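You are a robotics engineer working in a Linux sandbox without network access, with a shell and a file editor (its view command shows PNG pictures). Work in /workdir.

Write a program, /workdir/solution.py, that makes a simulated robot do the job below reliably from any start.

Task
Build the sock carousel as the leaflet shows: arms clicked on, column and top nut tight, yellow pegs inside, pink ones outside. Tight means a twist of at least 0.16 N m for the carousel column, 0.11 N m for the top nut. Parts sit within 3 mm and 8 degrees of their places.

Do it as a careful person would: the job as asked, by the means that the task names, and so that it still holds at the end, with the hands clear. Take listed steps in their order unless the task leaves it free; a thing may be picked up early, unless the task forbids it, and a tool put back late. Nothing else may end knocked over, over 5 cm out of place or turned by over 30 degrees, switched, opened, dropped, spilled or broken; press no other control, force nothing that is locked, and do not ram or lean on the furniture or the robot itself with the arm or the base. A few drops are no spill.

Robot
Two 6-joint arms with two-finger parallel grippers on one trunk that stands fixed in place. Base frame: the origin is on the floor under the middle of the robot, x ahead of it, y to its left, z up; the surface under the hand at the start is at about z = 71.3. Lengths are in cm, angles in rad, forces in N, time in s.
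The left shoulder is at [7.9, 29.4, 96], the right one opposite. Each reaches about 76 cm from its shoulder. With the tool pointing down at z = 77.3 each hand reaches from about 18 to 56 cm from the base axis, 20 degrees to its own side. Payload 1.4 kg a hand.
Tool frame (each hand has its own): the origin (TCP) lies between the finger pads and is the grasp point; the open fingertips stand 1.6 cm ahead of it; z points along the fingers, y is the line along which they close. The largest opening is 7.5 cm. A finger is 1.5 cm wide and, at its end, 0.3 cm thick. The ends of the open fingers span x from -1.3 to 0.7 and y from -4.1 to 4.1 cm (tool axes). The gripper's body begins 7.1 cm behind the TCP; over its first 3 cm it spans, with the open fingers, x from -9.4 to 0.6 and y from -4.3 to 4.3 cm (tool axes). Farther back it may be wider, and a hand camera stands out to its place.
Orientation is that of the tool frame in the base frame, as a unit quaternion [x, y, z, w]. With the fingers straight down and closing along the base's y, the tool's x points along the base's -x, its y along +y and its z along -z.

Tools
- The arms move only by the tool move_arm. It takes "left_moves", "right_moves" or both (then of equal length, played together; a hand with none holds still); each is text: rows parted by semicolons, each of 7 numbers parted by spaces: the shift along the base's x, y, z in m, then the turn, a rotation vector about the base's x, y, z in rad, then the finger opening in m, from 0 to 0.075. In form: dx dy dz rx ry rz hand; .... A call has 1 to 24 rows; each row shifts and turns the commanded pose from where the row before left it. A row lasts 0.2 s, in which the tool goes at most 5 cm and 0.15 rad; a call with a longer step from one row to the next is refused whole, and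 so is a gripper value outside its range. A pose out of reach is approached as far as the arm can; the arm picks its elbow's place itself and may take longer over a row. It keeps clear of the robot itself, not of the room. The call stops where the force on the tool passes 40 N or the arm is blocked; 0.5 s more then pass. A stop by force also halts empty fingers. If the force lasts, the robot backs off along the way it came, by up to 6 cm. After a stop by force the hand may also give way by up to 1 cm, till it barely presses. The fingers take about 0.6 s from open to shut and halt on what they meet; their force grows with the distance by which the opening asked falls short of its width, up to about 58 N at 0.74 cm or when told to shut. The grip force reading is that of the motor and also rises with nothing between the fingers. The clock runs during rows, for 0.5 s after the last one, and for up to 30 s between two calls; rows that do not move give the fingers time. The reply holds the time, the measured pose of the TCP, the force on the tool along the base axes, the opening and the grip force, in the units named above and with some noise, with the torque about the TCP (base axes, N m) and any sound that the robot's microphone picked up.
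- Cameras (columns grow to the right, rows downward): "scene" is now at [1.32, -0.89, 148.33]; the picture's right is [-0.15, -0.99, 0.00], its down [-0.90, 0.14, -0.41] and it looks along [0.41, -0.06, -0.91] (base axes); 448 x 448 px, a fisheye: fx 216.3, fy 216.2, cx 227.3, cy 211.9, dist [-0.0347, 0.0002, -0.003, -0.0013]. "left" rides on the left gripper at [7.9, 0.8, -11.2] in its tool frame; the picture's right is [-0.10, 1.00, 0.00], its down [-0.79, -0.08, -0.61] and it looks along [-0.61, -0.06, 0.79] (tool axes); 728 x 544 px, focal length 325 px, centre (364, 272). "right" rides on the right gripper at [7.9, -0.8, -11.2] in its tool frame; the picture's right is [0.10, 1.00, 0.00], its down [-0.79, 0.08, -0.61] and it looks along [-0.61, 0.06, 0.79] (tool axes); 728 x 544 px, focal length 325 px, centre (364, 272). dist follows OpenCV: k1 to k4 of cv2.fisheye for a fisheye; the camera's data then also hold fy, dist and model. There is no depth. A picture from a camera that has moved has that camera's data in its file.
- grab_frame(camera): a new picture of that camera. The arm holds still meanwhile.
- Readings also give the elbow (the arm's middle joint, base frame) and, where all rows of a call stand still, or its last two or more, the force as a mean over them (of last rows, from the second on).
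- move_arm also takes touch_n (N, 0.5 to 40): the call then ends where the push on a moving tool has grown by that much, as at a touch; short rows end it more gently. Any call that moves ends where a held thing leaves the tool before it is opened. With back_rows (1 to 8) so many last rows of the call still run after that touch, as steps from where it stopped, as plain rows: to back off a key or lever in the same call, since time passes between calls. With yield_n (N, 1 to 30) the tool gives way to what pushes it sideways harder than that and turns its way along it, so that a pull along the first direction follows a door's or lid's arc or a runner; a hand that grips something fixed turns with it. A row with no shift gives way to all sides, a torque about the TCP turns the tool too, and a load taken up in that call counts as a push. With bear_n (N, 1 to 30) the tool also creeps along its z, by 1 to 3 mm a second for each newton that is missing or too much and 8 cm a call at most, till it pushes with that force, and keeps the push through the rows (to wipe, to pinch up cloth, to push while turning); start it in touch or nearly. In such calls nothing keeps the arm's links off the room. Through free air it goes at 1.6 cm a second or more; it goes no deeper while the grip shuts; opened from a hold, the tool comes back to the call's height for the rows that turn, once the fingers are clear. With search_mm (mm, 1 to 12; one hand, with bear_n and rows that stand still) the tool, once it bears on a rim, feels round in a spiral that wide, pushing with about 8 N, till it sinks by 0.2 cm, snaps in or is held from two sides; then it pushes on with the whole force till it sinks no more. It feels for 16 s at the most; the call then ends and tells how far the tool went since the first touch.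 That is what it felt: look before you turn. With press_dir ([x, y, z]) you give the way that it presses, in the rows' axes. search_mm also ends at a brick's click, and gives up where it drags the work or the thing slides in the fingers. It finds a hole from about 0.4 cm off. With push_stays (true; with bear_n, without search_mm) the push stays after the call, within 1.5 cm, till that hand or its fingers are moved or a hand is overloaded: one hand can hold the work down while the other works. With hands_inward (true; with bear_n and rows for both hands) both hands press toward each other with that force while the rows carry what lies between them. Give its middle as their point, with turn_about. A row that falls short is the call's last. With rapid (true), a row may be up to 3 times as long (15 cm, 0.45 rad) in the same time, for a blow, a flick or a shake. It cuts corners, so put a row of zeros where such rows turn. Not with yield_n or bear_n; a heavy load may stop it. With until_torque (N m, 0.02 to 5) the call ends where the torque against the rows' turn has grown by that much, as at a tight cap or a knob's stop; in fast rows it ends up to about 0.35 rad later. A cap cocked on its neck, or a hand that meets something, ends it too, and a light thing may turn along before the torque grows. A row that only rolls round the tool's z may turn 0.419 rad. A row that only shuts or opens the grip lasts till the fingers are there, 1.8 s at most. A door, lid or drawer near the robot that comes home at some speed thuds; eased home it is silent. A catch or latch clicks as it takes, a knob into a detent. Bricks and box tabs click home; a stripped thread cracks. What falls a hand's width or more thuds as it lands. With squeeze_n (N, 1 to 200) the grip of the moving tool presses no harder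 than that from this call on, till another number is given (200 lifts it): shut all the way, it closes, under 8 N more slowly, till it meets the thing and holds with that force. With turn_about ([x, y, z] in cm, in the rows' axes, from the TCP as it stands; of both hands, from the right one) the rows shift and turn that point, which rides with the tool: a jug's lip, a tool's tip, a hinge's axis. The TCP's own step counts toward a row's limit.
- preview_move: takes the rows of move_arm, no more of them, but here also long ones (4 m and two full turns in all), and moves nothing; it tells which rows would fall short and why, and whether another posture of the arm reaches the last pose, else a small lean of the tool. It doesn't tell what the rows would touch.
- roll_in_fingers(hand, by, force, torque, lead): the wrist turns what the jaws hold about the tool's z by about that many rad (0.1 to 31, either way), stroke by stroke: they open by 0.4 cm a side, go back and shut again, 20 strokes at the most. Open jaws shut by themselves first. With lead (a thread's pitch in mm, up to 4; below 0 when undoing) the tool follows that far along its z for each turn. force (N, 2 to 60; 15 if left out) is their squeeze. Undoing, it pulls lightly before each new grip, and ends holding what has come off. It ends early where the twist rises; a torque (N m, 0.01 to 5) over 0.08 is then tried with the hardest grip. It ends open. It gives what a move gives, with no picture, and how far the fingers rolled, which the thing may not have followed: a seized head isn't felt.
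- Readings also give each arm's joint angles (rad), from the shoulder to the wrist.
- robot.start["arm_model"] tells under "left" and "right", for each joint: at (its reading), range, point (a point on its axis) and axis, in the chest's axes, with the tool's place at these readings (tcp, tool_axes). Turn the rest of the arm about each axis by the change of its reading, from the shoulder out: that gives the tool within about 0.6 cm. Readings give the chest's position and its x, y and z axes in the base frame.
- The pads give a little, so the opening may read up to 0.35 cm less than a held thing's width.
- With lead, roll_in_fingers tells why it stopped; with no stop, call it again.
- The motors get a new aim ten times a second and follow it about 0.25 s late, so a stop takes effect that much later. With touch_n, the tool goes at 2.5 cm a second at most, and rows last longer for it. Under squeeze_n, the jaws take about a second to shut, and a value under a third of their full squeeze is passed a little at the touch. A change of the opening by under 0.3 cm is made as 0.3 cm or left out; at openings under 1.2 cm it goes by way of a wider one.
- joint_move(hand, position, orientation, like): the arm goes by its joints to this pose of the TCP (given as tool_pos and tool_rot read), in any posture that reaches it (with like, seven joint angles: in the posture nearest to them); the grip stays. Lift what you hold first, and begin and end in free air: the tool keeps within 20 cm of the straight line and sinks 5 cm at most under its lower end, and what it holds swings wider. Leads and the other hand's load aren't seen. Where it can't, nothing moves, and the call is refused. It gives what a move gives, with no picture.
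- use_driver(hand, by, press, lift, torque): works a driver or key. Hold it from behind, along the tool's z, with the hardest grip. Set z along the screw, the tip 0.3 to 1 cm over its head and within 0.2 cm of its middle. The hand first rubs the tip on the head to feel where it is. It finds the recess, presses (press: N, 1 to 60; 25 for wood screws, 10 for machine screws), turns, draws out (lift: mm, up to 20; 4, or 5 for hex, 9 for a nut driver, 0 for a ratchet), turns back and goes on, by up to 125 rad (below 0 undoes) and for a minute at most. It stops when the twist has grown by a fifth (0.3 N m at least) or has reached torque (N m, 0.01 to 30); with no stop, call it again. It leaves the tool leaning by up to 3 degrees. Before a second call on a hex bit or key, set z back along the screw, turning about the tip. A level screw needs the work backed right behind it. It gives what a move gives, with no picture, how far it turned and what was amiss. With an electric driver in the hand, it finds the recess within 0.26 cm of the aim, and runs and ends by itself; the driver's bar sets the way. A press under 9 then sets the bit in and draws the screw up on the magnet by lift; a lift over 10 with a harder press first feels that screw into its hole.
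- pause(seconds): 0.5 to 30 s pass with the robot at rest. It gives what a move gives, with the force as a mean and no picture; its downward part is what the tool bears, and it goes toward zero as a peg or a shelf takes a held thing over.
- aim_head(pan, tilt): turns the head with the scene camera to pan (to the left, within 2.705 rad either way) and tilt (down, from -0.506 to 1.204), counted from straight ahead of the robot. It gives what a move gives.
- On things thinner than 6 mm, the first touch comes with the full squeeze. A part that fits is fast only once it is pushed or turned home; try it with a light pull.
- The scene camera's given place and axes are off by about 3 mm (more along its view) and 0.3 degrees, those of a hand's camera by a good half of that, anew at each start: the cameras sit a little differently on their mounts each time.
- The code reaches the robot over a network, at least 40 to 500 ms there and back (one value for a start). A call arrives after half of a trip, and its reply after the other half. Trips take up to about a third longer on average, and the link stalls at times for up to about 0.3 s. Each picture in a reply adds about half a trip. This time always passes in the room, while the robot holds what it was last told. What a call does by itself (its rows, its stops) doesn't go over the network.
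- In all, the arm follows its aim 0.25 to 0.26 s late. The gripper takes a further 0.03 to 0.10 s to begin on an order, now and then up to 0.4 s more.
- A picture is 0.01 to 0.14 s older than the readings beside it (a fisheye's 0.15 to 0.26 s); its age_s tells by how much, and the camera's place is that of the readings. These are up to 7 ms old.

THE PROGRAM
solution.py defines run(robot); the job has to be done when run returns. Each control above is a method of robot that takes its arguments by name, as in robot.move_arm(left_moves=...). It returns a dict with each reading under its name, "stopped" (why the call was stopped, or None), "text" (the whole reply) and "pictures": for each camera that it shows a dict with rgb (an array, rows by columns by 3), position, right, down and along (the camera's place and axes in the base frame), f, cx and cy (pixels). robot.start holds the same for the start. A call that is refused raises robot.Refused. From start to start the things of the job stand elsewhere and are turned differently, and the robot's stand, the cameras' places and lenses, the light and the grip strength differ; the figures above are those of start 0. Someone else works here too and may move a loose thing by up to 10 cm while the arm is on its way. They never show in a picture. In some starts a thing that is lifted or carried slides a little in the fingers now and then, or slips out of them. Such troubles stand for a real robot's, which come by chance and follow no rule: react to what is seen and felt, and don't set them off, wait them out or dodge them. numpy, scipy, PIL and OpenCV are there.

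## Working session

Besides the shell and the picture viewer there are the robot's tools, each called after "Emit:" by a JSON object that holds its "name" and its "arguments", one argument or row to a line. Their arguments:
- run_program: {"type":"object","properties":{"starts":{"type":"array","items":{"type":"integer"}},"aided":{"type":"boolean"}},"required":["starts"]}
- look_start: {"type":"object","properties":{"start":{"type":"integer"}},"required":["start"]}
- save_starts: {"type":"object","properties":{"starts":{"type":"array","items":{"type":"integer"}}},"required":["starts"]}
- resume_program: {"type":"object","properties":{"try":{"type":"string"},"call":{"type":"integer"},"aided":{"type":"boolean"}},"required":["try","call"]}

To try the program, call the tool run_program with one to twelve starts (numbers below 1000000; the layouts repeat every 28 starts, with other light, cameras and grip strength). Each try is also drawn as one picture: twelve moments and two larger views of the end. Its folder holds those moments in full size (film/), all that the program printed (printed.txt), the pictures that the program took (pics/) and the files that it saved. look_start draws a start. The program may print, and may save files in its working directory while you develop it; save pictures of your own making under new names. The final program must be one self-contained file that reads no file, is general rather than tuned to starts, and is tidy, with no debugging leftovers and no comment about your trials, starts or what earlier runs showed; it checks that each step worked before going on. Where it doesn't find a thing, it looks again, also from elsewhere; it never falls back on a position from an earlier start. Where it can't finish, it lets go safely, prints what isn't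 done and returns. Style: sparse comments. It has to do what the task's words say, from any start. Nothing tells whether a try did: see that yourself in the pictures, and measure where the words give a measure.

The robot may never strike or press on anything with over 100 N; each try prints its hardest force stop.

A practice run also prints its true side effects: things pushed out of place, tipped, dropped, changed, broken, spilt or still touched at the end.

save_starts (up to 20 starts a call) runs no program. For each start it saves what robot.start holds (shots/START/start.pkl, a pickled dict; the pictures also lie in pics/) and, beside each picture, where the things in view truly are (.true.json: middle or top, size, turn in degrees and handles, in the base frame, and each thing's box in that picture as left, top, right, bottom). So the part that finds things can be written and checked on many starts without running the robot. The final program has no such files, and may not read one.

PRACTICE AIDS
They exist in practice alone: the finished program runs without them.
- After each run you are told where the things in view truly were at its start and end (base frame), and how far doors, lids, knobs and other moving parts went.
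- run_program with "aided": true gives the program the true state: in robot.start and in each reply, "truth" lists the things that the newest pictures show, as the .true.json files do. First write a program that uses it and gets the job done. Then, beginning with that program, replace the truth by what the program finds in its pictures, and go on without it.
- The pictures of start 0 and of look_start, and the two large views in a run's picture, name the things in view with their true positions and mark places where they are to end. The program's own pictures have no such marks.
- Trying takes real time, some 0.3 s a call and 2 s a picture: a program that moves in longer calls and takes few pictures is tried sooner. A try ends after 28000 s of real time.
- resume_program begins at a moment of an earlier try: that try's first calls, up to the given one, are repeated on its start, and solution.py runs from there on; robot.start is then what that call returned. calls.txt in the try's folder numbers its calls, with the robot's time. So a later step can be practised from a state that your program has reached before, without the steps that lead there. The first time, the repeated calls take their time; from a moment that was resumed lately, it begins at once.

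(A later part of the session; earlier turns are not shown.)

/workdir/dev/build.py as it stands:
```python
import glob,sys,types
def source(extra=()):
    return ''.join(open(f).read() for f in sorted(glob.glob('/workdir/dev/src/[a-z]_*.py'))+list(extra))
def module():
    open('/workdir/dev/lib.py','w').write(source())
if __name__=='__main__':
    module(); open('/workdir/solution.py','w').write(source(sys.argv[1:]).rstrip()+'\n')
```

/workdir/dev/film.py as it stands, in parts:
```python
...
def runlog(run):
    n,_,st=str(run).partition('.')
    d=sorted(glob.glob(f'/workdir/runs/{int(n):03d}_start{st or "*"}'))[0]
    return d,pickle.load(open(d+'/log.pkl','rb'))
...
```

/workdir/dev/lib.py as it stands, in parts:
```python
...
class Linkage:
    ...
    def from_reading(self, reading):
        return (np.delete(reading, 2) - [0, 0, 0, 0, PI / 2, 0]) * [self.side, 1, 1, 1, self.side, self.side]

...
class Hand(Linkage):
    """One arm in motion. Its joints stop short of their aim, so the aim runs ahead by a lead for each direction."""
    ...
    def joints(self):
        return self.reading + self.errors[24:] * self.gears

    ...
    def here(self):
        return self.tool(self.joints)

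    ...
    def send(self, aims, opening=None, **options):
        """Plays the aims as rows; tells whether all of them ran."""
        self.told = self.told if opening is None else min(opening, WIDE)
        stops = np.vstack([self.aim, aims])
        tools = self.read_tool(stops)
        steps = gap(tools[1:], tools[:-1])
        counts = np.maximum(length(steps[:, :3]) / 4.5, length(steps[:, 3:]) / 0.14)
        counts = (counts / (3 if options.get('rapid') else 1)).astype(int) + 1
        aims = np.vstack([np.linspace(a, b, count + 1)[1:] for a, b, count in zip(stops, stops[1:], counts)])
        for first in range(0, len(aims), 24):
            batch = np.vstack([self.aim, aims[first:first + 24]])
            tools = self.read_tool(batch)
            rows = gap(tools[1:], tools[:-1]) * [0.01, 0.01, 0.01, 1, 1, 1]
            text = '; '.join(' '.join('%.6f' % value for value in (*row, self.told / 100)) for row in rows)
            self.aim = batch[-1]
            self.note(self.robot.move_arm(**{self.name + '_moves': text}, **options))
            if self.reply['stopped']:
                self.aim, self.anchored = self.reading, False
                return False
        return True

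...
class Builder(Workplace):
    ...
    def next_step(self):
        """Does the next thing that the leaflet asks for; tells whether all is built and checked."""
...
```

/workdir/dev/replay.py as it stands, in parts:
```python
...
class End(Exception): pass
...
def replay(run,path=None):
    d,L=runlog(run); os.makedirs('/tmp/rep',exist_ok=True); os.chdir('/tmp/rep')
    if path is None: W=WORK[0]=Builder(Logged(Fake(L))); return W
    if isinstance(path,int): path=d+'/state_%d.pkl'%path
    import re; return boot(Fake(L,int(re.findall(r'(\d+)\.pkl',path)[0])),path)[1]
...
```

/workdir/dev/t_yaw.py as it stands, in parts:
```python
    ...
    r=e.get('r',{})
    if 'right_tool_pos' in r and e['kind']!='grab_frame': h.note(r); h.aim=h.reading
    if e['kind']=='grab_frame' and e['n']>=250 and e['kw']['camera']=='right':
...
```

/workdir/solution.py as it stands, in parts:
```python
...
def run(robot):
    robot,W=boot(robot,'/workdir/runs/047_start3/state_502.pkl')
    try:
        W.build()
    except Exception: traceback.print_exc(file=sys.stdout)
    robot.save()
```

```bash
cd /workdir; cut -c1-220 runs/049_start3/trace.txt | grep -v "held\|confirm\|pick miss" | sed -n 1,110p
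```

```text
[502] move yellow peg 1.18 right [0.17] [0.04] [1.38] 3 [ 41.61 -27.06  76.63]
[511]    arm 0.99 90.00 [-0.01 -0.04  0.03 -0.01  0.01 -0.  ]
   [511] met 0.88/90 0.89/292 0.99/90 dz 0.00 spun [-0.07 -0.07  0.1 ] [  0.3  -0.2 -33.7] [(-33.0, 0)]  ERR yellow lean 10 along -0.06 prior -0.04 lat 0.03
[511]    miss [  0.48 -12.92  -3.46  -0.34  -0.28  -0.2 ]
[516]    arm 0.96 94.00 [-0.02 -0.04  0.03 -0.01  0.01 -0.  ]
   [516] met 0.88/73 0.88/312 0.96/94 dz 0.03 spun [-0.08 -0.09  0.12] [  0.3  -0.2 -33.8] [(-33.0, 0)]  ERR yellow lean 10 along 0.07 prior 0.07 lat 0.04
[516]    miss [-0.67  3.05  0.25  0.15  0.02  0.01]
[520]    arm 0.95 92.00 [-0.02 -0.04  0.04 -0.01  0.01 -0.  ]
   [520] met 0.92/65 0.85/310 0.95/92 dz 0.05 spun [-0.1  -0.08  0.12] [  0.2  -0.3 -33.7] [(-33.0, 0)]  ERR yellow lean 10 along 0.04 prior 0.04 lat 0.11
[520]    miss [-0.65  0.19  0.31  0.05 -0.01  0.35]
[521] dip 0.62 [-2.9 -1.1  2.9] [([34.5, -12.3, 89.0], 55.0, 1, 86.3)]
[522]    arm 0.89 82.00 [-0.01 -0.03  0.05 -0.    0.   -0.  ]
   [522] met 0.92/66 0.86/293 0.89/82 dz 0.01 spun [-0.07 -0.08  0.12] [  1.2  -0.4 -33.8] [(-33.0, 1)]  ERR yellow lean 10 along 0.08 prior 0.08 lat 0.00
[522] sunk 0.52 [0. 0. 0.]
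[523] press 6 2.31 [2.3 2.8 4.3] [([34.4, -12.3, 87.8], 56.0, 1, 85.1)] [([37.8, -7.3, 82.1], -100.0, 0, 76.2)]
[524] press 6 0.79 [ 0.9 -0.2  6.3] [([34.5, -12.3, 86.3], 56.0, 1, 83.7)] [([37.8, -7.3, 82.1], -100.0, 0, 76.2)]
[525] press 6 -0.11 [ 0.6  0.3 13.3] [([34.5, -12.3, 85.5], 56.0, 1, 82.8)] [([37.8, -7.3, 82.1], -100.0, 0, 76.2)]
[526] press 6 -0.20 [-0.4 -0.9 16.4] [([34.5, -12.3, 85.4], 56.0, 1, 82.8)] [([37.8, -7.3, 82.1], -100.0, 0, 76.2)]
[527] press 9 -0.31 [-0.2 -1.4 19.3] [([34.5, -12.3, 85.4], 56.0, 1, 82.8)] [([37.8, -7.3, 82.1], -100.0, 0, 76.2)]
[528] seated [-0.02  0.07 -0.13 -0.    0.    0.  ] [-1.1 -1.3  6.4] [([34.5, -12.3, 85.5], 56.0, 1, 82.8)]
   [532] met 0.82/124 0.80/325 dz 0.12 spun [ 0.02 -0.11  0.12] [  0.1  -0.7 -34.4] [(-33.0, 0)] 
[532]    arm 0.95 86.00 [-0.03 -0.03  0.08 -0.    0.    0.01]
[532] inspect yellow peg 3 -0.05 met 0.97 28.99 colour 0.99 0.38
== state 532 t=964 cpu=5 [('yellow peg', 3)]
[532] move yellow peg 1.22 right [0.35] [0.1] [1.38] 1 [ 45.22 -47.26  76.64]
[542]    arm 0.97 80.00 [ 0.02 -0.02  0.01 -0.    0.   -0.03]
   [542] met 0.77/44 0.71/193 0.97/80 dz 0.07 spun [-0.01 -0.1   0.1 ] [ -0.1  -0.2 -34.4] [(-33.0, 0)]  ERR yellow lean 20 along -0.06 prior -0.08 lat 0.08
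[542]    miss [ -2.18 -14.63  -3.     0.09  -0.03  -0.57]
[545]    arm 0.99 69.00 [-0.02 -0.09 -0.02 -0.    0.   -0.03]
   [545] met 0.68/64 0.72/282 0.99/69 dz 0.13 spun [ 0.02 -0.12  0.2 ] [ -0.1  -0.5 -34. ] [(-33.0, 0)]  ERR yellow lean 20 along 0.06 prior 0.02 lat 0.07
[545]    miss [-0.06  4.71  0.63 -0.21  0.01  0.4 ]
[551]    arm 0.99 69.00 [ 0.01 -0.07 -0.06  0.    0.   -0.03]
   [551] met 0.67/65 0.73/261 0.99/69 dz 0.12 spun [ 0.02 -0.09  0.19] [  0.2  -0.6 -33.8] [(-33.0, 0)]  ERR yellow lean 20 along -0.01 prior -0.02 lat 0.08
[551]    miss [ 1.61  1.03 -0.21  0.28 -0.23 -0.5 ]
[555]    arm 0.96 77.00 [ 0.02 -0.07  0.01  0.   -0.   -0.03]
   [555] met 0.74/59 0.71/258 0.96/77 dz 0.13 spun [ 0.02 -0.09  0.15] [ -0.3  -0.1 -33.7] [(-33.0, 0)]  ERR yellow lean 20 along -0.07 prior -0.10 lat 0.05
[555]    miss [-0.46  2.21 -0.47  0.39  0.02 -0.34]
[560] dip 0.64 [-2.8 -1.6  2.5] [([41.1, -2.3, 89.0], 55.0, 1, 86.3)]
[561]    arm 0.98 56.00 [ 0.04 -0.03 -0.06 -0.    0.   -0.03]
   [561] met 0.73/68 0.77/285 0.98/56 dz 0.09 spun [ 0.01 -0.09  0.17] [ -0.9  -0.2 -33.9] [(-33.0, 1)]  ERR yellow lean 20 along -0.03 prior -0.06 lat 0.12
[561] sunk 0.49 [0. 0. 0.]
[562] press 6 2.92 [2.6 1.8 7.8] [([41.1, -2.3, 88.5], 55.0, 1, 85.8)] [([37.8, -7.3, 82.1], -100.0, 0, 76.2)]
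[563] press 6 1.93 [-1.   0.7  8.9] [([41.1, -2.4, 87.6], 54.0, 1, 84.9)] [([37.8, -7.3, 82.1], -100.0, 0, 76.2)]
[564] press 6 1.06 [-1.1  0.4  8.8] [([41.1, -2.4, 86.7], 54.0, 1, 84.0)] [([37.8, -7.3, 82.1], -100.0, 0, 76.2)]
[565] press 6 0.08 [-0.5  1.3  9. ] [([41.1, -2.4, 85.7], 54.0, 1, 83.1)] [([37.8, -7.3, 82.1], -100.0, 0, 76.2)]
[566] press 6 -0.22 [-0.2  1.  13.5] [([41.1, -2.4, 85.5], 55.0, 1, 82.8)] [([37.8, -7.3, 82.1], -100.0, 0, 76.2)]
[567] press 6 -0.22 [ 1.6  1.2 14.6] [([41.1, -2.4, 85.5], 55.0, 1, 82.8)] [([37.8, -7.3, 82.1], -100.0, 0, 76.2)]
[568] press 9 -0.29 [ 0.3  1.3 16.9] [([41.2, -2.4, 85.5], 55.0, 1, 82.8)] [([37.8, -7.3, 82.1], -100.0, 0, 76.2)]
[569] seated [ 0.01 -0.06 -0.07 -0.   -0.   -0.  ] [-3.5 -2.7  5.1] [([41.2, -2.4, 85.5], 55.0, 1, 82.8)]
   [573] met 0.76/49 0.63/262 dz 0.11 spun [ 0.   -0.1   0.14] [ -0.2  -0.2 -34. ] [(-33.0, 0)] 
[573]    arm 0.99 81.00 [ 0.04 -0.04 -0.    0.    0.   -0.03]
[573] inspect yellow peg 1 -0.03 met 0.97 28.81 colour 0.99 0.38
== state 573 t=1026 cpu=9 [('yellow peg', 1)]
[573] move yellow peg 1.33 right [0.17] [0.04] [1.38] 0 [ 36.39 -33.53  76.63]
[587]    arm 0.98 62.00 [-0.04  0.03  0.07  0.   -0.    0.01]
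   [587] met 0.65/78 0.72/203 0.98/62 dz 0.04 spun [ 0.01  0.02 -0.01] [  0.1   0.  -33.6] [(-33.0, 0)]  ERR yellow lean 10 along 0.15 prior 0.11 lat 0.04
[587]    miss [ 1.22  3.33 -2.35  0.57  0.6  -0.4 ]
[594]    arm 0.99 68.00 [-0.04  0.03  0.07 -0.   -0.    0.01]
   [594] met 0.64/65 0.71/218 0.99/68 dz 0.13 spun [ 0.02 -0.   -0.  ] [ -0.3   0.  -34. ] [(-33.0, 0)]  ERR yellow lean 10 along 0.14 prior 0.12 lat 0.03
[594]    miss [-2.37  3.53  0.   -0.16  0.47  0.93]
[601]    arm 0.99 69.00 [-0.05  0.04  0.05 -0.   -0.    0.01]
   [601] met 0.65/67 0.73/220 0.99/69 dz 0.09 spun [ 0.03 -0.   -0.  ] [ -0.4  -0.3 -34. ] [(-33.0, 0)]  ERR yellow lean 10 along 0.08 prior 0.06 lat 0.05
[601]    miss [-1.99  5.55 -0.18 -0.01  0.31  0.96]
[608]    arm 0.98 66.00 [-0.09  0.07  0.05  0.    0.    0.01]
   [608] met 0.60/68 0.73/224 0.98/66 dz 0.16 spun [ 0.05 -0.01  0.  ] [ -0.6  -0.8 -34. ] [(-33.0, 0)]  ERR yellow lean 10 along 0.21 prior 0.18 lat 0.04
[608]    miss [-1.96  6.66  0.61  0.08  0.17  0.92]
[615] dip 0.35 [-2.7 -1.6  4. ] [([42.9, -11.0, 89.5], -36.0, 3, 86.8)]
[616]    arm 0.92 61.00 [-0.04  0.04  0.02  0.    0.    0.01]
   [616] met 0.69/67 0.68/226 0.92/61 dz 0.05 spun [ 0.02 -0.01 -0.02] [ -0.    0.6 -34. ] [(-33.0, 1)]  ERR yellow lean 10 along 0.09 prior 0.06 lat 0.05
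[616] sunk 0.04 [0. 0. 0.]
[618]    arm 0.98 58.00 [-0.04  0.04  0.06 -0.   -0.    0.01]
   [618] met 0.64/65 0.71/202 0.98/58 dz 0.13 spun [ 0.03  0.02 -0.  ] [ -0.3  -0.1 -35.5] [(-34.0, 0)]  ERR yellow lean 10 along 0.09 prior 0.07 lat 0.09
[618]    miss [-2.36 12.91 -0.12  0.69  0.54  0.56]
[625]    arm 0.99 67.00 [-0.06  0.05  0.07 -0.   -0.    0.01]
   [625] met 0.62/67 0.71/212 0.99/67 dz 0.17 spun [0.05 0.01 0.  ] [ -0.4  -0.4 -35.6] [(-34.0, 0)]  ERR yellow lean 10 along 0.10 prior 0.07 lat 0.09
[625]    miss [-2.47  4.55  0.62  0.1   0.51  0.66]
[632]    arm 0.99 69.00 [-0.05  0.04  0.06 -0.   -0.    0.01]
   [632] met 0.60/66 0.73/216 0.99/69 dz 0.14 spun [ 0.04  0.01 -0.02] [ -0.5  -0.2 -35.6] [(-34.0, 0)]  ERR yellow lean 10 along 0.05 prior 0.03 lat 0.07
[632]    miss [-2.19  5.37 -0.3   0.09  0.56  0.81]
[639]    arm 0.99 66.00 [-0.05  0.04  0.08 -0.   -0.    0.01]
   [639] met 0.59/67 0.73/216 0.99/66 dz 0.09 spun [ 0.04  0.01 -0.02] [ -0.4  -0.2 -35.6] [(-34.0, 0)]  ERR yellow lean 10 along 0.05 prior 0.02 lat 0.05
[639]    miss [-2.11  4.14  0.38  0.17  0.45  0.71]
[646] dip 0.18 [-2.  -1.   4.9] [([42.9, -11.1, 89.5], -37.0, 3, 86.8)]
[647]    arm 0.88 66.00 [-0.08  0.07  0.03  0.    0.    0.01]
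   [647] met 0.62/67 0.66/217 0.88/66 dz 0.03 spun [ 0.06 -0.01 -0.  ] [ -0.1  -0.  -35.6] [(-34.0, 1)]  ERR yellow lean 10 along 0.13 prior 0.10 lat 0.11
[647] sunk 0.11 [ 0.02 -0.02 -0.04]
[649]    arm 0.98 57.00 [-0.04  0.04  0.06 -0.   -0.    0.01]
   [649] met 0.60/67 0.71/204 0.98/57 dz 0.18 spun [0.06 0.02 0.  ] [ -0.3  -0.2 -36.6] [(-35.0, 0)]  ERR yellow lean 10 along 0.05 prior 0.03 lat 0.03
[649]    miss [-2.36 15.98  0.83  0.75  0.41  0.43]
[656]    arm 0.99 67.00 [-0.04  0.04  0.07 -0.   -0.    0.01]
   [656] met 0.60/66 0.73/213 0.99/67 dz 0.14 spun [ 0.06  0.02 -0.01] [ -0.4  -0.2 -36.6] [(-35.0, 0)]  ERR yellow lean 10 along 0.07 prior 0.04 lat 0.01
[656]    miss [-2.13  3.34  0.17  0.09  0.57  0.38]
[663]    arm 0.99 68.00 [-0.05  0.05  0.06 -0.   -0.    0.01]
   [663] met 0.65/65 0.74/220 0.99/68 dz 0.15 spun [ 0.07  0.01 -0.02] [ -0.4  -0.3 -36.6] [(-35.0, 0)]  ERR yellow lean 10 along 0.12 prior 0.10 lat 0.07
[663]    miss [-2.01  4.51 -0.15 -0.02  0.44  0.9 ]
[670]    arm 0.99 67.00 [-0.07  0.06  0.04 -0.   -0.    0.01]
   [670] met 0.61/65 0.71/217 0.99/67 dz 0.15 spun [ 0.09  0.   -0.01] [ -0.6  -0.9 -36.6] [(-35.0, 0)]  ERR yellow lean 10 along 0.20 prior 0.17 lat 0.04
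[670]    miss [-1.98  4.09  0.14  0.01  0.3   0.96]
[677] dip 0.24 [-5.8 -3.4  3. ] [([42.9, -11.2, 89.5], -40.0, 3, 86.8)]
[678]    arm 0.90 62.00 [-0.08  0.07  0.01  0.    0.    0.01]
   [678] met 0.66/64 0.66/226 0.90/62 dz 0.05 spun [ 0.1  -0.01 -0.02] [ -0.3  -0.3 -36.6] [(-35.0, 1)]  ERR yellow lean 10 along 0.19 prior 0.16 lat 0.07
[678] sunk 0.12 [ 0.06 -0.04 -0.1 ]
[680]    arm 0.97 65.00 [-0.04  0.04  0.05  0.   -0.    0.01]
   [680] met 0.61/62 0.72/213 0.97/65 dz 0.15 spun [0.08 0.03 0.02] [ -0.3  -0.2 -37.6] [(-36.0, 0)]  ERR yellow lean 10 along 0.06 prior 0.05 lat 0.05
[680]    miss [-3.42 17.3   0.21  0.71  0.6   0.98]
[687]    arm 0.99 67.00 [-0.05  0.04  0.08 -0.   -0.    0.01]
   [687] met 0.59/63 0.73/212 0.99/67 dz 0.14 spun [ 0.08  0.03 -0.  ] [ -0.4   0.  -37.6] [(-36.0, 0)]  ERR yellow lean 10 along 0.03 prior -0.00 lat 0.09
[687]    miss [-2.64  3.19  0.17  0.09  0.62  0.63]
[694]    arm 0.99 66.00 [-0.04  0.03  0.07 -0.   -0.    0.01]
   [694] met 0.72/66 0.72/221 0.99/66 dz 0.14 spun [ 0.09  0.02 -0.01] [ -0.3   0.  -37.6] [(-36.0, 0)]  ERR yellow lean 10 along -0.01 prior -0.04 lat 0.08
```

```bash
cd /workdir; cat > /tmp/t26.py <<'E'
from replay import *
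W=replay('49','/workdir/runs/047_start3/state_502.pkl'); h=W.hands[1]; print(h.low,h.high)
d,L=runlog('49')
np.set_printoptions(precision=3)
for e in L['log']:
    if 584<=e['n']<=618 and e['kind']=='move_arm':
        r=e['r']; print(e['n'],h.from_reading(r['right_joint angles']),r['right_tool_pos'],r['right_wrist_force'],r['stopped'],[l for l in r['text'].split('\n') if not l.startswith(('left','right','time','chest','head'))])
E
dev/py /tmp/t26.py | cut -c1-330; grep -n "move \|TROUBLE\|== state" runs/049_start3/trace.txt | cut -c1-150
```

```text
[-2.58 -1.54  0.42 -1.54 -1.54 -2.06] [3.02 2.06 3.05 1.54 1.54 2.06]
584 [-0.127  0.305  2.234  0.333 -0.023 -0.086] [36.67, -33.96, 80.05] [-1.1, 0.6, 0.4] None []
585 [-0.127  0.159  2.204  0.436 -0.023 -0.084] [37.33, -34.01, 84.7] [0.0, -1.1, -3.2] None []
586 [0.517 0.508 1.321 1.134 0.207 1.037] [42.55, -8.91, 94.18] [-4.4, -1.6, -0.3] None []
588 [0.504 0.471 1.393 1.101 0.216 1.07 ] [42.13, -9.85, 93.74] [2.8, 2.0, 0.6] None []
589 [0.492 0.496 1.386 1.1   0.192 1.065] [42.31, -9.86, 92.93] [-3.5, -2.2, -1.1] None []
590 [0.494 0.48  1.382 1.103 0.197 1.131] [42.54, -9.58, 93.7] [0.4, 0.8, -0.7] None []
591 [0.496 0.492 1.386 1.1   0.197 1.11 ] [42.4, -9.66, 93.07] [-2.7, -1.8, 0.2] None []
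592 [0.497 0.482 1.382 1.103 0.199 1.124] [42.46, -9.57, 93.57] [1.0, -0.2, -1.1] None []
593 [0.497 0.483 1.382 1.103 0.199 1.115] [42.44, -9.6, 93.57] [1.1, 1.2, -1.2] None []
595 [0.494 0.501 1.368 1.117 0.197 1.058] [42.33, -9.89, 93.19] [-2.8, -2.2, -0.9] None []
596 [0.494 0.501 1.368 1.117 0.197 1.058] [42.33, -9.89, 93.19] [-2.8, -2.1, -1.4] None []
597 [0.497 0.487 1.367 1.119 0.199 1.11 ] [42.42, -9.6, 93.8] [4.4, 2.0, 1.4] None []
598 [0.496 0.492 1.37  1.117 0.199 1.108] [42.4, -9.65, 93.5] [-3.3, -0.8, 0.5] None []
599 [0.497 0.492 1.37  1.117 0.199 1.114] [42.39, -9.6, 93.51] [-1.1, -0.7, 0.4] None []
600 [0.497 0.492 1.37  1.117 0.199 1.117] [42.39, -9.56, 93.54] [-1.2, -1.3, -0.7] None []
602 [0.497 0.497 1.37  1.117 0.199 1.066] [42.23, -9.76, 93.27] [-1.8, -1.3, 0.7] None []
603 [0.496 0.497 1.37  1.117 0.197 1.058] [42.24, -9.83, 93.26] [-4.0, -2.6, -1.4] None []
604 [0.497 0.497 1.37  1.117 0.199 1.127] [42.4, -9.56, 93.27] [-1.3, -2.0, -0.1] None []
605 [0.496 0.494 1.368 1.119 0.199 1.119] [42.43, -9.61, 93.49] [4.7, 1.8, 1.4] None []
606 [0.496 0.494 1.368 1.119 0.199 1.119] [42.44, -9.62, 93.49] [4.2, 3.5, 0.6] None []
607 [0.497 0.494 1.368 1.119 0.199 1.114] [42.37, -9.64, 93.46] [3.4, 2.6, 0.6] None []
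609 [0.522 0.494 1.367 1.121 0.201 1.063] [41.73, -8.89, 93.46] [1.7, 1.4, 0.1] None []
610 [0.501 0.494 1.368 1.119 0.201 1.056] [42.16, -9.7, 93.45] [0.2, -0.4, -1.2] None []
611 [0.503 0.494 1.368 1.119 0.216 1.127] [42.43, -9.58, 93.46] [2.9, 1.5, 0.1] None []
612 [0.503 0.494 1.368 1.119 0.216 1.121] [42.41, -9.6, 93.46] [2.9, 1.2, -0.3] None []
613 [0.504 0.494 1.368 1.119 0.216 1.121] [42.39, -9.57, 93.46] [3.4, 3.0, 0.0] None []
614 [0.504 0.494 1.368 1.119 0.216 1.121] [42.39, -9.57, 93.46] [3.8, 2.3, 1.1] None []
615 [0.504 0.51  1.372 1.117 0.221 1.121] [42.38, -9.7, 92.73] [-2.7, -1.6, 4.0] None []
617 [0.501 0.506 1.349 1.145 0.225 1.121] [42.42, -9.92, 93.43] [-0.5, -0.8, -2.3] None []
1:[502] move yellow peg 1.18 right [0.17] [0.04] [1.38] 3 [ 41.61 -27.06  76.63]
30:== state 532 t=964 cpu=5 [('yellow peg', 3)]
31:[532] move yellow peg 1.22 right [0.35] [0.1] [1.38] 1 [ 45.22 -47.26  76.64]
66:== state 573 t=1026 cpu=9 [('yellow peg', 1)]
67:[573] move yellow peg 1.33 right [0.17] [0.04] [1.38] 0 [ 36.39 -33.53  76.63]
331:[989] TROUBLE the yellow peg does not go in
333:[1000] move yellow peg 1.72 right [0.35] [0.1] [1.38] 2 [ 36.43 -33.76  76.63]
487:== state 1203 t=1971 cpu=56 [('yellow peg', 2)]
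488:[1203] move yellow peg 1.48 right [0.17] [0.04] [1.38] 0 [ 42.88 -33.02  76.65]
752:[1605] TROUBLE the yellow peg does not go in
754:[1616] move yellow peg 1.81 right [0.35] [0.1] [1.38] 0 [ 42.82 -32.69  76.65]
1018:[1972] TROUBLE the yellow peg does not go in
1020:[1983] TROUBLE no hand can take hold of the yellow peg
1021:[1983] TROUBLE no hand can take hold of the yellow peg
1022:[1983] TROUBLE no hand can take hold of the yellow peg
1023:[1983] TROUBLE no hand can take hold of the yellow peg
1024:[1983] TROUBLE no hand can take hold of the yellow peg
1025:[1983] TROUBLE no hand can take hold of the yellow peg
```

```bash
cd /workdir; cat > /tmp/t27.py <<'E'
from replay import *
import replay as R
W=replay('49','/workdir/runs/049_start3/state_573.pkl'); h=W.hands[1]
np.set_printoptions(precision=1)
o=Hand.step_to; om=Hand.miss
def st(s,goal,least=0.0015):
    a=s.joints.copy(); aim=s.aim.copy(); o(s,goal,least); print(s.robot.n,'want',(goal-a)*1e3,'got',(s.joints-a)*1e3,'leads',s.leads[0]*1e3,s.leads[1]*1e3)
    if s.robot.n>626: raise End()
def ms(s,*a):
    r=om(s,*a); print('      miss',r[0]); return r
Hand.step_to=st; Hand.miss=ms; R.trace=lambda *a:None; R.debug=lambda *a:print('LOOK')
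try: W.next_step()
except End as e: print(e)
E
dev/py /tmp/t27.py | uniq | cut -c1-230 | sed -n 1,90p
```

```text
576 want [  2.5 142.3  -6.  -74.6  -3.5   2.6] got [   5.3   99.4   35.8 -140.2   -1.     7.9] leads [ -8.7 -26.3 -30.    8.  -12.4  -8.6] [ 5.  46.   4.2  7.9 10.8  9.4]
577 want [ -2.8  42.9 -41.8  65.6  -2.6  -5.3] got [ -3.   27.9   0.5 -12.7  -4.1  -9.6] leads [ -8.6 -26.3 -30.    8.  -11.4  -6. ] [ 5.  46.   4.2 27.  10.8  9.4]
578 want [  0.2  15.  -42.3  78.3   1.6   4.2] got [ 0.1  0.4 -0.4 15.7  1.3  5.2] leads [ -8.6 -26.3 -30.    8.  -11.4  -6. ] [ 5.  46.   4.2 27.  10.9  8.8]
581 want [ -0.3  12.7 -38.1  50.9  -0.2   0.3] got [-0.7 -0.4  0.1 -1.7  0.4  0.7] leads [ -8.6 -26.3 -30.    8.  -11.4  -6. ] [ 5.  46.   4.2 27.  10.9  8.8]
582 want [  0.4  13.  -38.2  52.6  -0.6  -0.4] got [ 0.3  0.1 -0.1 -0.1 -0.  -0.7] leads [ -8.6 -26.3 -30.    8.  -11.4  -6. ] [ 5.  46.   4.2 27.  10.9  8.8]
583 want [  0.1  13.  -38.1  52.6  -0.6   0.4] got [ 0.6  0.1  0.1 -0.2  0.1  0.8] leads [ -8.6 -26.3 -30.    8.  -11.4  -6. ] [ 5.  46.   4.2 27.  10.9  8.8]
LOOK
      miss [ 1.2  3.3 -2.3  0.6  0.6 -0.4]
588 want [-28.   -9.6  38.5 -37.  -45.1   0.3] got [ -8.4 -32.4  64.2 -43.9   7.1  21.8] leads [-20.4 -12.7 -30.    8.  -33.   -6. ] [ 5.  46.  -8.  27.  10.9  8.8]
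589 want [-19.6  22.8 -25.7   6.9 -52.2 -21.5] got [-11.9  23.8  -7.2  -1.6 -20.1  -5.1] leads [-23.  -12.7 -30.    8.  -33.  -15.9] [ 5.  45.3 -8.  27.  10.9  8.8]
      miss [-1.4 10.4  1.4  0.4  0.4  0.2]
590 want [  0.   -9.9   0.    0.  -11.5  54.1] got [  0.7 -14.3  -4.1   2.1   1.4  66.9] leads [-23.  -10.  -30.    8.  -33.  -15.9] [ 5.  45.3 -8.  27.  10.9  1.1]
      miss [-1.7  0.5 -0.8 -0.1  0.5  1.3]
591 want [  0.    5.9   0.    0.  -14.7 -27.2] got [  0.6  10.6   4.4  -2.2   0.5 -22.3] leads [-23.  -10.  -30.    8.  -33.  -18.8] [ 5.  42.5 -8.  27.  10.9  1.1]
      miss [-1.4  4.6  0.9  0.2  0.4  0.9]
592 want [  0.   -6.8   0.    0.  -12.5   8.5] got [ 0.6 -8.  -3.7  2.5  1.1 15. ] leads [-23.   -9.2 -30.    8.  -33.  -18.8] [ 5.  42.5 -8.  27.  10.9 -2.8]
      miss [-1.5  1.9 -0.4 -0.   0.5  1.1]
593 want [  0.    0.    0.    0.  -13.5 -13.8] got [ 0.1  0.  -0.2 -0.   0.9 -9.9] leads [-23.   -9.2 -30.    8.  -33.  -21.2] [ 5.  42.5 -8.  27.  10.9 -2.8]
LOOK
      miss [-2.4  3.5  0.  -0.2  0.5  0.9]
595 want [ -2.7  17.1 -29.8  22.  -27.2 -56.9] got [ -1.6  16.9 -15.3  13.6  -1.4 -57.7] leads [-23.   -9.2 -30.    8.  -33.  -20.7] [ 5.  42.7 -8.  27.  10.9 -2.8]
596 want [ -1.    0.2 -14.5   8.4 -25.7   0.8] got [0. 0. 0. 0. 0. 0.] leads [-23.   -9.2 -30.    8.  -33.  -20.7] [ 5.  42.7 -8.  27.  10.9 -2.8]
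      miss [-2.4 11.6  0.9  0.3  0.3  0. ]
597 want [  0.   -6.    0.    0.  -18.8  49.8] got [  1.5 -12.4  -1.2   2.2   1.   53.7] leads [-23.   -5.4 -30.    8.  -33.  -20.7] [ 5.  42.7 -8.  27.  10.9 -5.1]
      miss [-2.2  4.8 -0.8 -0.1  0.4  0.9]
598 want [  0.    6.3   0.    0.  -17.7   0. ] got [-0.3  3.5  3.4 -2.   0.2 -1.3] leads [-23.   -5.4 -30.    8.  -33.  -20.7] [ 5.  44.4 -8.  27.  10.9 -5.1]
      miss [-2.2  5.9 -0.1  0.   0.4  0.8]
599 want [  0.    0.    0.    0.  -18.3   6.9] got [ 0.5 -0.1 -0.1  0.3  0.1  5.6] leads [-23.   -5.4 -30.    8.  -33.  -20.7] [ 5.  44.4 -8.  27.  10.9 -4.4]
      miss [-2.1  5.1 -0.1 -0.   0.4  0.9]
600 want [  0.    0.    0.    0.  -18.6   0. ] got [ 0.2 -0.1 -0.6  0.4 -0.3  3. ] leads [-23.   -5.4 -30.    8.  -33.  -20.7] [ 5.  44.4 -8.  27.  10.9 -4.4]
LOOK
      miss [-2.   5.6 -0.2 -0.   0.3  1. ]
602 want [  0.1   7.  -12.2   3.4 -21.7 -56.8] got [ -0.1   5.8  -0.4  -0.1  -0.2 -51.2] leads [-23.   -5.4 -30.    8.  -33.  -24.1] [ 5.  45.1 -8.  27.  10.9 -4.4]
603 want [  0.2   1.2 -11.8   3.4 -21.4  -5.6] got [-0.6  0.3 -0.2 -0.1 -0.2 -8.8] leads [-23.   -5.4 -30.    8.  -33.  -22.2] [ 5.  45.1 -8.  27.  10.9 -4.4]
      miss [-2.  13.2  0.6  0.3  0.3 -0. ]
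604 want [  0.    0.    0.    0.  -15.8  67.2] got [ 0.5 -0.3  0.6 -0.5  0.6 71. ] leads [-23.   -5.4 -30.    8.  -33.  -22.2] [ 5.  45.1 -8.  27.  10.9 -6.7]
      miss [-2.1  3.9  0.6  0.   0.3  1.1]
605 want [  0.   -4.    0.    0.  -18.   -7.1] got [-0.4 -2.4 -2.9  1.7  0.1 -8.8] leads [-23.   -6.4 -30.    8.  -33.  -21.1] [ 5.  45.1 -8.  27.  10.9 -6.7]
      miss [-2.3  4.7  0.   0.   0.3  1. ]
606 want [  0.    0.    0.    0.  -19.2  -3.6] got [-0.1  0.  -0.1 -0.1  0.  -0.1] leads [-23.   -6.4 -30.    8.  -33.  -23.2] [ 5.  45.1 -8.  27.  10.9 -6.7]
      miss [-2.3  4.7  0.   0.   0.3  1. ]
607 want [  0.    0.    0.    0.  -19.5  -4.2] got [ 0.3  0.1  0.7  0.9 -0.  -6.5] leads [-23.   -6.4 -30.    8.  -33.  -21.8] [ 5.  45.1 -8.  27.  10.9 -6.7]
LOOK
      miss [-2.   6.7  0.6  0.1  0.2  0.9]
609 want [  3.7   0.2 -11.1   2.  -15.7 -51.6] got [ 25.1   0.4  -2.2   0.6   0.9 -49.8] leads [-23.   -6.4 -30.    8.  -33.  -22.9] [-7.8 45.1 -8.  27.  10.9 -6.7]
610 want [-21.4  -0.3  -8.9   1.4 -16.5  -1.9] got [-18.2  -0.3   1.2  -0.8   0.4  -7.1] leads [-23.   -6.4 -30.    8.  -33.  -19.8] [-7.8 45.1 -8.  27.  10.9 -6.7]
      miss [-0.5 10.4  0.5  0.3  0.2 -0.1]
611 want [ 0.   0.   0.   0.   0.  77.8] got [ 0.8  0.3 -0.5  0.2 14.6 73.5] leads [-23.   -6.4 -30.    8.  -33.  -19.8] [-7.8 45.1 -8.  27.  10.9 -4.1]
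      miss [-2.4  4.2  0.5  0.1  0.4  1.1]
612 want [  0.    0.    0.    0.  -20.1  -9.3] got [ 0.3 -0.   0.  -0.1  1.1 -8.5] leads [-23.   -6.4 -30.    8.  -33.  -20.2] [-7.8 45.1 -8.  27.  10.9 -4.1]
      miss [-2.5  5.4  0.5  0.2  0.4  0.9]
613 want [  0.    0.    0.    0.  -20.2   0. ] got [ 0.4 -0.   0.1  0.1  0.   0.5] leads [-23.   -6.4 -30.    8.  -33.  -20.2] [-7.8 45.1 -8.  27.  10.9 -4.1]
      miss [-2.4  5.3  0.5  0.2  0.4  1. ]
614 want [  0.    0.    0.    0.  -19.6   0. ] got [0. 0. 0. 0. 0. 0.] leads [-23.   -6.4 -30.    8.  -33.  -20.2] [-7.8 45.1 -8.  27.  10.9 -4.1]
LOOK
      miss [-2.4 12.9 -0.1  0.7  0.5  0.6]
619 want [-11.4 -14.9  19.8 -30.2 -48.2 -41.9] got [ -5.7 -15.7  33.4 -38.  -13.1 -40.1] leads [-23.   -5.9 -30.    8.  -33.  -21.3] [-7.8 45.1 -8.  27.  10.9 -4.1]
620 want [ -5.6   0.8 -13.6   7.9 -35.1  -1.7] got [ 0.  -0.1 -0.6  0.3  0.  -2.9] leads [-23.   -5.9 -30.    8.  -33.  -20.6] [-7.8 45.1 -8.  27.  10.9 -4.1]
      miss [-2.7 11.6  0.6  0.4  0.5 -0.1]
621 want [  0.   -4.4   0.    0.  -20.4  47.9] got [ 1.4  0.3 -0.2  0.4  0.5 50.7] leads [-23.   -8.8 -30.    8.  -33.  -20.6] [-7.8 45.1 -8.  27.  10.9 -5.8]
      miss [-2.5  4.7  0.7  0.2  0.5  0.7]
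622 want [  0.   -4.9   0.    0.  -18.6   0. ] got [ 0.9 -9.3 -1.4  1.1  0.9  0.4] leads [-23.   -6.1 -30.    8.  -33.  -20.6] [-7.8 45.1 -8.  27.  10.9 -5.8]
      miss [-2.4  4.2 -0.6  0.   0.6  0.7]
623 want [  0.    4.9   0.    0.  -19.4  -6. ] got [ 0.   9.7  3.3 -2.2 -0.5 -3.1] leads [-23.   -6.1 -30.    8.  -33.  -22.4] [-7.8 42.2 -8.  27.  10.9 -5.8]
      miss [-2.3  5.1  0.9  0.2  0.5  0.7]
624 want [  0.   -6.4   0.    0.  -18.2   3.2] got [ 0.1 -2.1 -3.2  2.3  0.4  4.1] leads [-23.   -8.7 -30.    8.  -33.  -22.4] [-7.8 42.2 -8.  27.  10.9 -6.4]
LOOK
      miss [-2.5  4.5  0.6  0.1  0.5  0.7]
626 want [ -6.3   6.4 -21.   15.1 -33.6 -44. ] got [ -2.2   5.9  -6.7   7.2  -1.2 -44.6] leads [-23.   -8.7 -30.    8.  -33.  -22. ] [-7.8 42.5 -8.  27.  10.9 -6.4]
627 want [ -4.1   0.5 -14.3   7.8 -32.3   0.6] got [ 0.   0.4 -0.7  0.8  0.   0.1] leads [-23.   -8.7 -30.    8.  -33.  -22. ] [-7.8 42.5 -8.  27.  10.9 -6.4]
```

```bash
cd /workdir; cat > /tmp/t28.py <<'E'
from replay import *
import replay as R
W=replay('49','/workdir/runs/049_start3/state_532.pkl'); h=W.hands[1]
np.set_printoptions(precision=0)
o=Hand.send
def sd(s,aims,opening=None,**k):
    r=o(s,aims,opening,**k); t=[l for l in s.reply['text'].split('\n') if not l.startswith(('left','right','time','chest','head'))]
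    np.set_printoptions(precision=2)
    print(s.robot.n,len(aims),'lag',np.round((s.aim-s.reading)*1e3),s.reading,s.here[:3,3],s.force,t)
    if s.robot.n>586: raise End()
    return r
Hand.send=sd; R.trace=lambda *a:None; R.debug=lambda *a:None
try: W.next_step(); W.next_step()
except End as e: print(e)
E
dev/py /tmp/t28.py | uniq | cut -c1-260 | sed -n 18,90p; sed -n 574,577p runs/049_start3/calls.txt | cut -c1-1500
```

```text
556 4 lag [ -0. -17.  -3.  -7.   3.   4.] [ 0.68  0.46  1.41  0.85 -0.1  -0.27] [40.36 -2.6  93.72] [ 0.7  0.3 -1.2] []
557 4 lag [ -0. -17.  -3.  -7.   4.  -2.] [ 0.68  0.46  1.41  0.85 -0.1  -0.28] [40.39 -2.62 93.72] [ 0.2 -0.6 -1.4] []
558 4 lag [ -0. -17.  -4.  -6.   3.   5.] [ 0.68  0.46  1.41  0.85 -0.1  -0.28] [40.39 -2.62 93.72] [ 0.3  0.2 -1.2] []
559 4 lag [  0. -17.  -4.  -6.   3.   9.] [ 0.68  0.46  1.41  0.85 -0.1  -0.28] [40.4  -2.63 93.71] [ 2.   1.3 -0.1] []
560 3 lag [-0. 26. -8. -0.  4.  9.] [ 0.68  0.49  1.42  0.84 -0.1  -0.28] [40.36 -2.64 92.49] [-2.8 -1.6  2.5] []
562 3 lag [-9. 20. 43. 26.  9. 12.] [ 0.67  0.47  1.46  0.8  -0.1  -0.27] [40.28 -2.77 91.89] [2.6 1.8 7.8] []
563 3 lag [ -8.  58.  36.  35.  13. -13.] [ 0.67  0.49  1.49  0.77 -0.1  -0.27] [40.29 -2.78 90.9 ] [-1.   0.7  8.9] []
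564 3 lag [ -8.  61.  37.  33.  15. -13.] [ 0.67  0.49  1.51  0.74 -0.1  -0.27] [40.3  -2.8  90.04] [-1.1  0.4  8.8] []
565 3 lag [ -8.  57.  38.  33.  14. -13.] [ 0.67  0.5   1.54  0.71 -0.1  -0.27] [40.32 -2.81 89.05] [-0.5  1.3  9. ] []
566 3 lag [ -9.  64.  55.  11.  -5. -11.] [ 0.67  0.5   1.55  0.69 -0.1  -0.27] [40.33 -2.77 88.76] [-0.2  1.  13.5] []
567 2 lag [ -8.  66.  56.   9.   1. -11.] [ 0.67  0.5   1.55  0.69 -0.1  -0.27] [40.34 -2.77 88.75] [ 1.6  1.2 14.6] []
568 2 lag [ -9.  84.  71.  34.  10. -11.] [ 0.67  0.5   1.55  0.69 -0.1  -0.27] [40.29 -2.8  88.68] [ 0.3  1.3 16.9] []
569 2 lag [-7. 30. 14. 10.  7. -7.] [ 0.67  0.5   1.55  0.7  -0.1  -0.27] [40.38 -2.77 88.91] [-3.5 -2.7  5.1] []
570 2 lag [-9. 31. 16.  9.  8. -8.] [ 0.67  0.5   1.54  0.7  -0.1  -0.27] [40.39 -2.72 89.01] [-0.35  0.07  0.42] []
571 2 lag [ -5.  28. -89.  83.   5.  -6.] [ 0.67  0.43  1.57  0.68 -0.1  -0.27] [40.42 -2.82 90.9 ] [ 1.2  1.4 -0.9] []
572 3 lag [ -6.  27. -99. 109.   4.  -6.] [ 0.67  0.36  1.56  0.69 -0.1  -0.27] [40.68 -2.62 94.08] [-0.3 -0.1 -2. ] []
574 11 lag [ -7.  27. -49.  52.   5.  16.] [-0.13  0.1   2.18  0.56 -0.02 -0.08] [ 35.15 -33.54  86.1 ] [ 3.7 -0.5 -0.5] []
576 8 lag [ -1.  55. -54.  60.  -9.   3.] [-0.12  0.2   2.22  0.41 -0.02 -0.07] [ 36.15 -33.49  82.76] [0.4 0.5 2.3] []
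577 6 lag [ -4.  52. -68.  83.  -4.   0.] [-0.13  0.23  2.22  0.4  -0.02 -0.08] [ 36.08 -33.53  82.  ] [-0.5  0.   0.2] []
578 5 lag [ -4.  52. -68.  85.   6.   4.] [-0.13  0.23  2.22  0.42 -0.02 -0.08] [ 35.71 -33.48  81.98] [-0.4 -0.7  0.7] []
580 3 lag [ -7.  58. -68.  59.   7.  -6.] [-0.13  0.31  2.23  0.33 -0.02 -0.09] [ 35.96 -33.59  79.62] [-2.6  1.9  1. ] []
581 4 lag [ -4.  51. -64.  76.   5.  -2.] [-0.13  0.3   2.23  0.33 -0.02 -0.09] [ 36.   -33.61  79.63] [-0.1  0.2  1.6] []
582 4 lag [ -4.  51. -64.  76.   6.  -1.] [-0.13  0.31  2.23  0.33 -0.02 -0.09] [ 36.   -33.61  79.63] [-0.4  0.8  0.9] []
583 4 lag [ -6.  50. -64.  77.   5.  -2.] [-0.13  0.31  2.23  0.33 -0.02 -0.09] [ 36.   -33.59  79.62] [-1.2  0.5  1.1] []
584 1 lag [ -5.  51. -64.  76.   5.  -2.] [-0.13  0.31  2.23  0.33 -0.02 -0.09] [ 36.01 -33.6   79.63] [-1.21  0.02  0.88] []
585 3 lag [ -6.  22. -69.  90.   6.  -3.] [-0.13  0.16  2.2   0.44 -0.02 -0.08] [ 36.62 -33.7   84.12] [ 0.  -1.1 -3.2] []
586 9 lag [-25.  38. -42.  62. -32.  30.] [0.52 0.51 1.32 1.13 0.21 1.04] [42.21 -9.81 93.84] [-4.4 -1.6 -0.3] []
588 5 lag [-24.   5. -26.  19. -60. -17.] [0.5  0.47 1.39 1.1  0.22 1.07] [ 41.69 -10.63  93.33] [2.8 2.  0.6] []

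574 1031.5 s move_arm
575 1031.7 s grab_frame
576 1034.6 s move_arm
577 1036.6 s move_arm
```

```bash
cd /workdir; cat > /tmp/t29.py <<'E'
from replay import *
d,L=runlog('49')
for e in L['log']:
    if e['n'] in (528,529,530,531,568,569,570,571,572):
        print(e['n'],e['kw']); print('   ',e['r']['right_tool_pos'],e['r']['right_tool_rot'],e['r']['right_joint angles'],e['r']['time_s'],e['r']['right_gripper_width'])
        if e['n'] in (570,571): print(e['r']['text'])
E
dev/py /tmp/t29.py | cut -c1-420
```

```text
528 {'right_moves': '0.009421 0.006159 0.024020 0.025891 -0.039580 -0.000023 0.000000; 0.000000 0.000000 0.000000 0.000000 0.000000 0.000000 0.000000'}
    [34.05, -11.66, 89.25] [-0.471, 0.871, 0.06, 0.122] [0.581, 0.211, 0.0, 1.932, 0.745, 1.473, -0.398] 959.5 1.3
529 {'right_moves': '0.000000 0.000000 0.000000 0.000000 0.000000 0.000000 0.025800; 0.000000 0.000000 0.000000 0.000000 0.000000 0.000000 0.025800'}
    [34.07, -11.63, 89.35] [-0.472, 0.871, 0.06, 0.123] [0.581, 0.209, 0.0, 1.93, 0.747, 1.473, -0.4] 961.7 2.59
530 {'right_moves': '0.006853 0.004467 0.031245 0.034168 -0.052404 0.000098 0.025800; -0.000147 -0.000096 0.007506 -0.000020 0.000030 -0.000000 0.025800'}
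    [34.17, -11.62, 90.91] [-0.471, 0.871, 0.06, 0.127] [0.581, 0.187, 0.0, 1.89, 0.799, 1.473, -0.398] 962.9 2.59
531 {'right_moves': '0.000442 0.000288 0.010715 0.004259 -0.006527 -0.000000 0.025800; -0.000194 -0.000127 0.010005 -0.000019 0.000030 -0.000000 0.025800; -0.000194 -0.000126 0.010004 -0.000016 0.000024 0.000000 0.025800'}
    [34.38, -11.55, 93.93] [-0.47, 0.871, 0.06, 0.132] [0.578, 0.164, 0.0, 1.799, 0.906, 1.473, -0.4] 964.3 2.59
568 {'right_moves': '-0.009505 -0.009549 -0.008056 -0.043342 0.042058 -0.004379 0.000000; -0.000121 -0.000170 -0.003852 0.000176 -0.000693 0.001502 0.000000'}
    [40.54, -1.75, 89.28] [-0.453, 0.868, 0.089, 0.184] [0.674, 0.503, 0.0, 1.55, 0.691, 1.468, -0.269] 1020.5 1.3
569 {'right_moves': '0.012269 0.010118 0.019407 0.042911 -0.054601 -0.000466 0.000000; 0.011393 0.009467 0.020689 0.043036 -0.054503 -0.000456 0.000000; 0.000000 0.000000 0.000000 0.000000 0.000000 0.000000 0.000000'}
    [40.65, -1.76, 89.56] [-0.453, 0.867, 0.088, 0.186] [0.674, 0.499, 0.0, 1.545, 0.695, 1.471, -0.269] 1021.9 1.3
570 {'right_moves': '0.000000 0.000000 0.000000 0.000000 0.000000 0.000000 0.025800; 0.000000 0.000000 0.000000 0.000000 0.000000 0.000000 0.025800'}
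    [40.62, -1.66, 89.69] [-0.454, 0.867, 0.089, 0.187] [0.675, 0.497, 0.0, 1.543, 0.696, 1.471, -0.269] 1023.9 2.59
time_s: 1023.9
left_tool_pos: [12.76, 47.13, 102.32]
left_tool_rot: [-0.565, 0.825, 0.002, 0.005]
left_wrist_force: [1.1, -0.2, 0.2]
left_mean force: [0.12, -0.02, 0.08]
left_torque: [0.01, 0.0, 0.02]
left_gripper_width: 7.49
left_grip_force: 0.0
left_joint angles: [-1.197, -0.162, 0.0, 1.801, 1.494, 1.569, 0.003]
left_elbow: [5.19, 27.92, 122.09]
right_tool_pos: [40.62, -1.66, 89.69]
right_tool_rot: [-0.454, 0.867, 0.089, 0.187]
right_wrist_force: [0.1, -0.2, -0.7]
right_mean force: [-0.35, 0.07, 0.42]
right_torque: [-0.02, -0.06, 0.02]
right_gripper_width: 2.59
right_grip_force: 0.1
right_joint angles: [0.675, 0.497, 0.0, 1.543, 0.696, 1.471, -0.269]
right_elbow: [17.41, -20.9, 119.19]
right hand out of reach, approached as far as the arm can: row 1 (row 1: the arm can't take that pose from this posture; short by 0.0 cm and 0.052 rad)
right joints allow a turn about the tool's z of: [2.443, -1.745]
chest position: [-0.01, -0.01, 95.99]
chest axes: [[1.0, 0.0, 0.0], [0.0, 1.0, 0.0], [0.0, 0.0, 1.0]]
head pan, tilt: [-0.152, 0.948]
571 {'right_moves': '0.010332 0.008462 0.041536 0.056050 -0.071265 0.000593 0.025800; -0.000199 -0.000157 0.007505 -0.000015 0.000019 -0.000000 0.025800'}
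    [40.71, -1.8, 91.68] [-0.451, 0.861, 0.092, 0.214] [0.672, 0.433, 0.0, 1.573, 0.675, 1.473, -0.271] 1025.0 2.59
time_s: 1025.0
left_tool_pos: [12.76, 47.13, 102.32]
left_tool_rot: [-0.565, 0.825, 0.002, 0.005]
left_wrist_force: [0.0, 0.0, 0.9]
left_torque: [0.0, 0.04, -0.04]
left_gripper_width: 7.49
left_grip_force: 0.1
left_joint angles: [-1.197, -0.162, 0.0, 1.801, 1.494, 1.569, 0.003]
left_elbow: [5.19, 27.92, 122.09]
right_tool_pos: [40.71, -1.8, 91.68]
right_tool_rot: [-0.451, 0.861, 0.092, 0.214]
right_wrist_force: [1.2, 1.4, -0.9]
right_torque: [0.01, 0.01, -0.02]
right_gripper_width: 2.59
right_grip_force: 0.0
right_joint angles: [0.672, 0.433, 0.0, 1.573, 0.675, 1.473, -0.271]
right_elbow: [16.21, -21.88, 119.99]
right joints allow a turn about the tool's z of: [2.443, -1.745]
chest position: [-0.01, -0.01, 95.99]
chest axes: [[1.0, 0.0, 0.0], [0.0, 1.0, 0.0], [0.0, 0.0, 1.0]]
head pan, tilt: [-0.152, 0.948]
572 {'right_moves': '-0.000744 -0.000585 0.014911 0.033949 -0.043139 0.000000 0.025800; -0.000265 -0.000208 0.010003 -0.000015 0.000019 0.000000 0.025800; -0.000266 -0.000209 0.010001 -0.000011 0.000014 -0.000000 0.025800'}
    [40.96, -1.63, 94.97] [-0.449, 0.853, 0.098, 0.248] [0.672, 0.365, 0.0, 1.557, 0.688, 1.475, -0.271] 1026.4 2.59
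```

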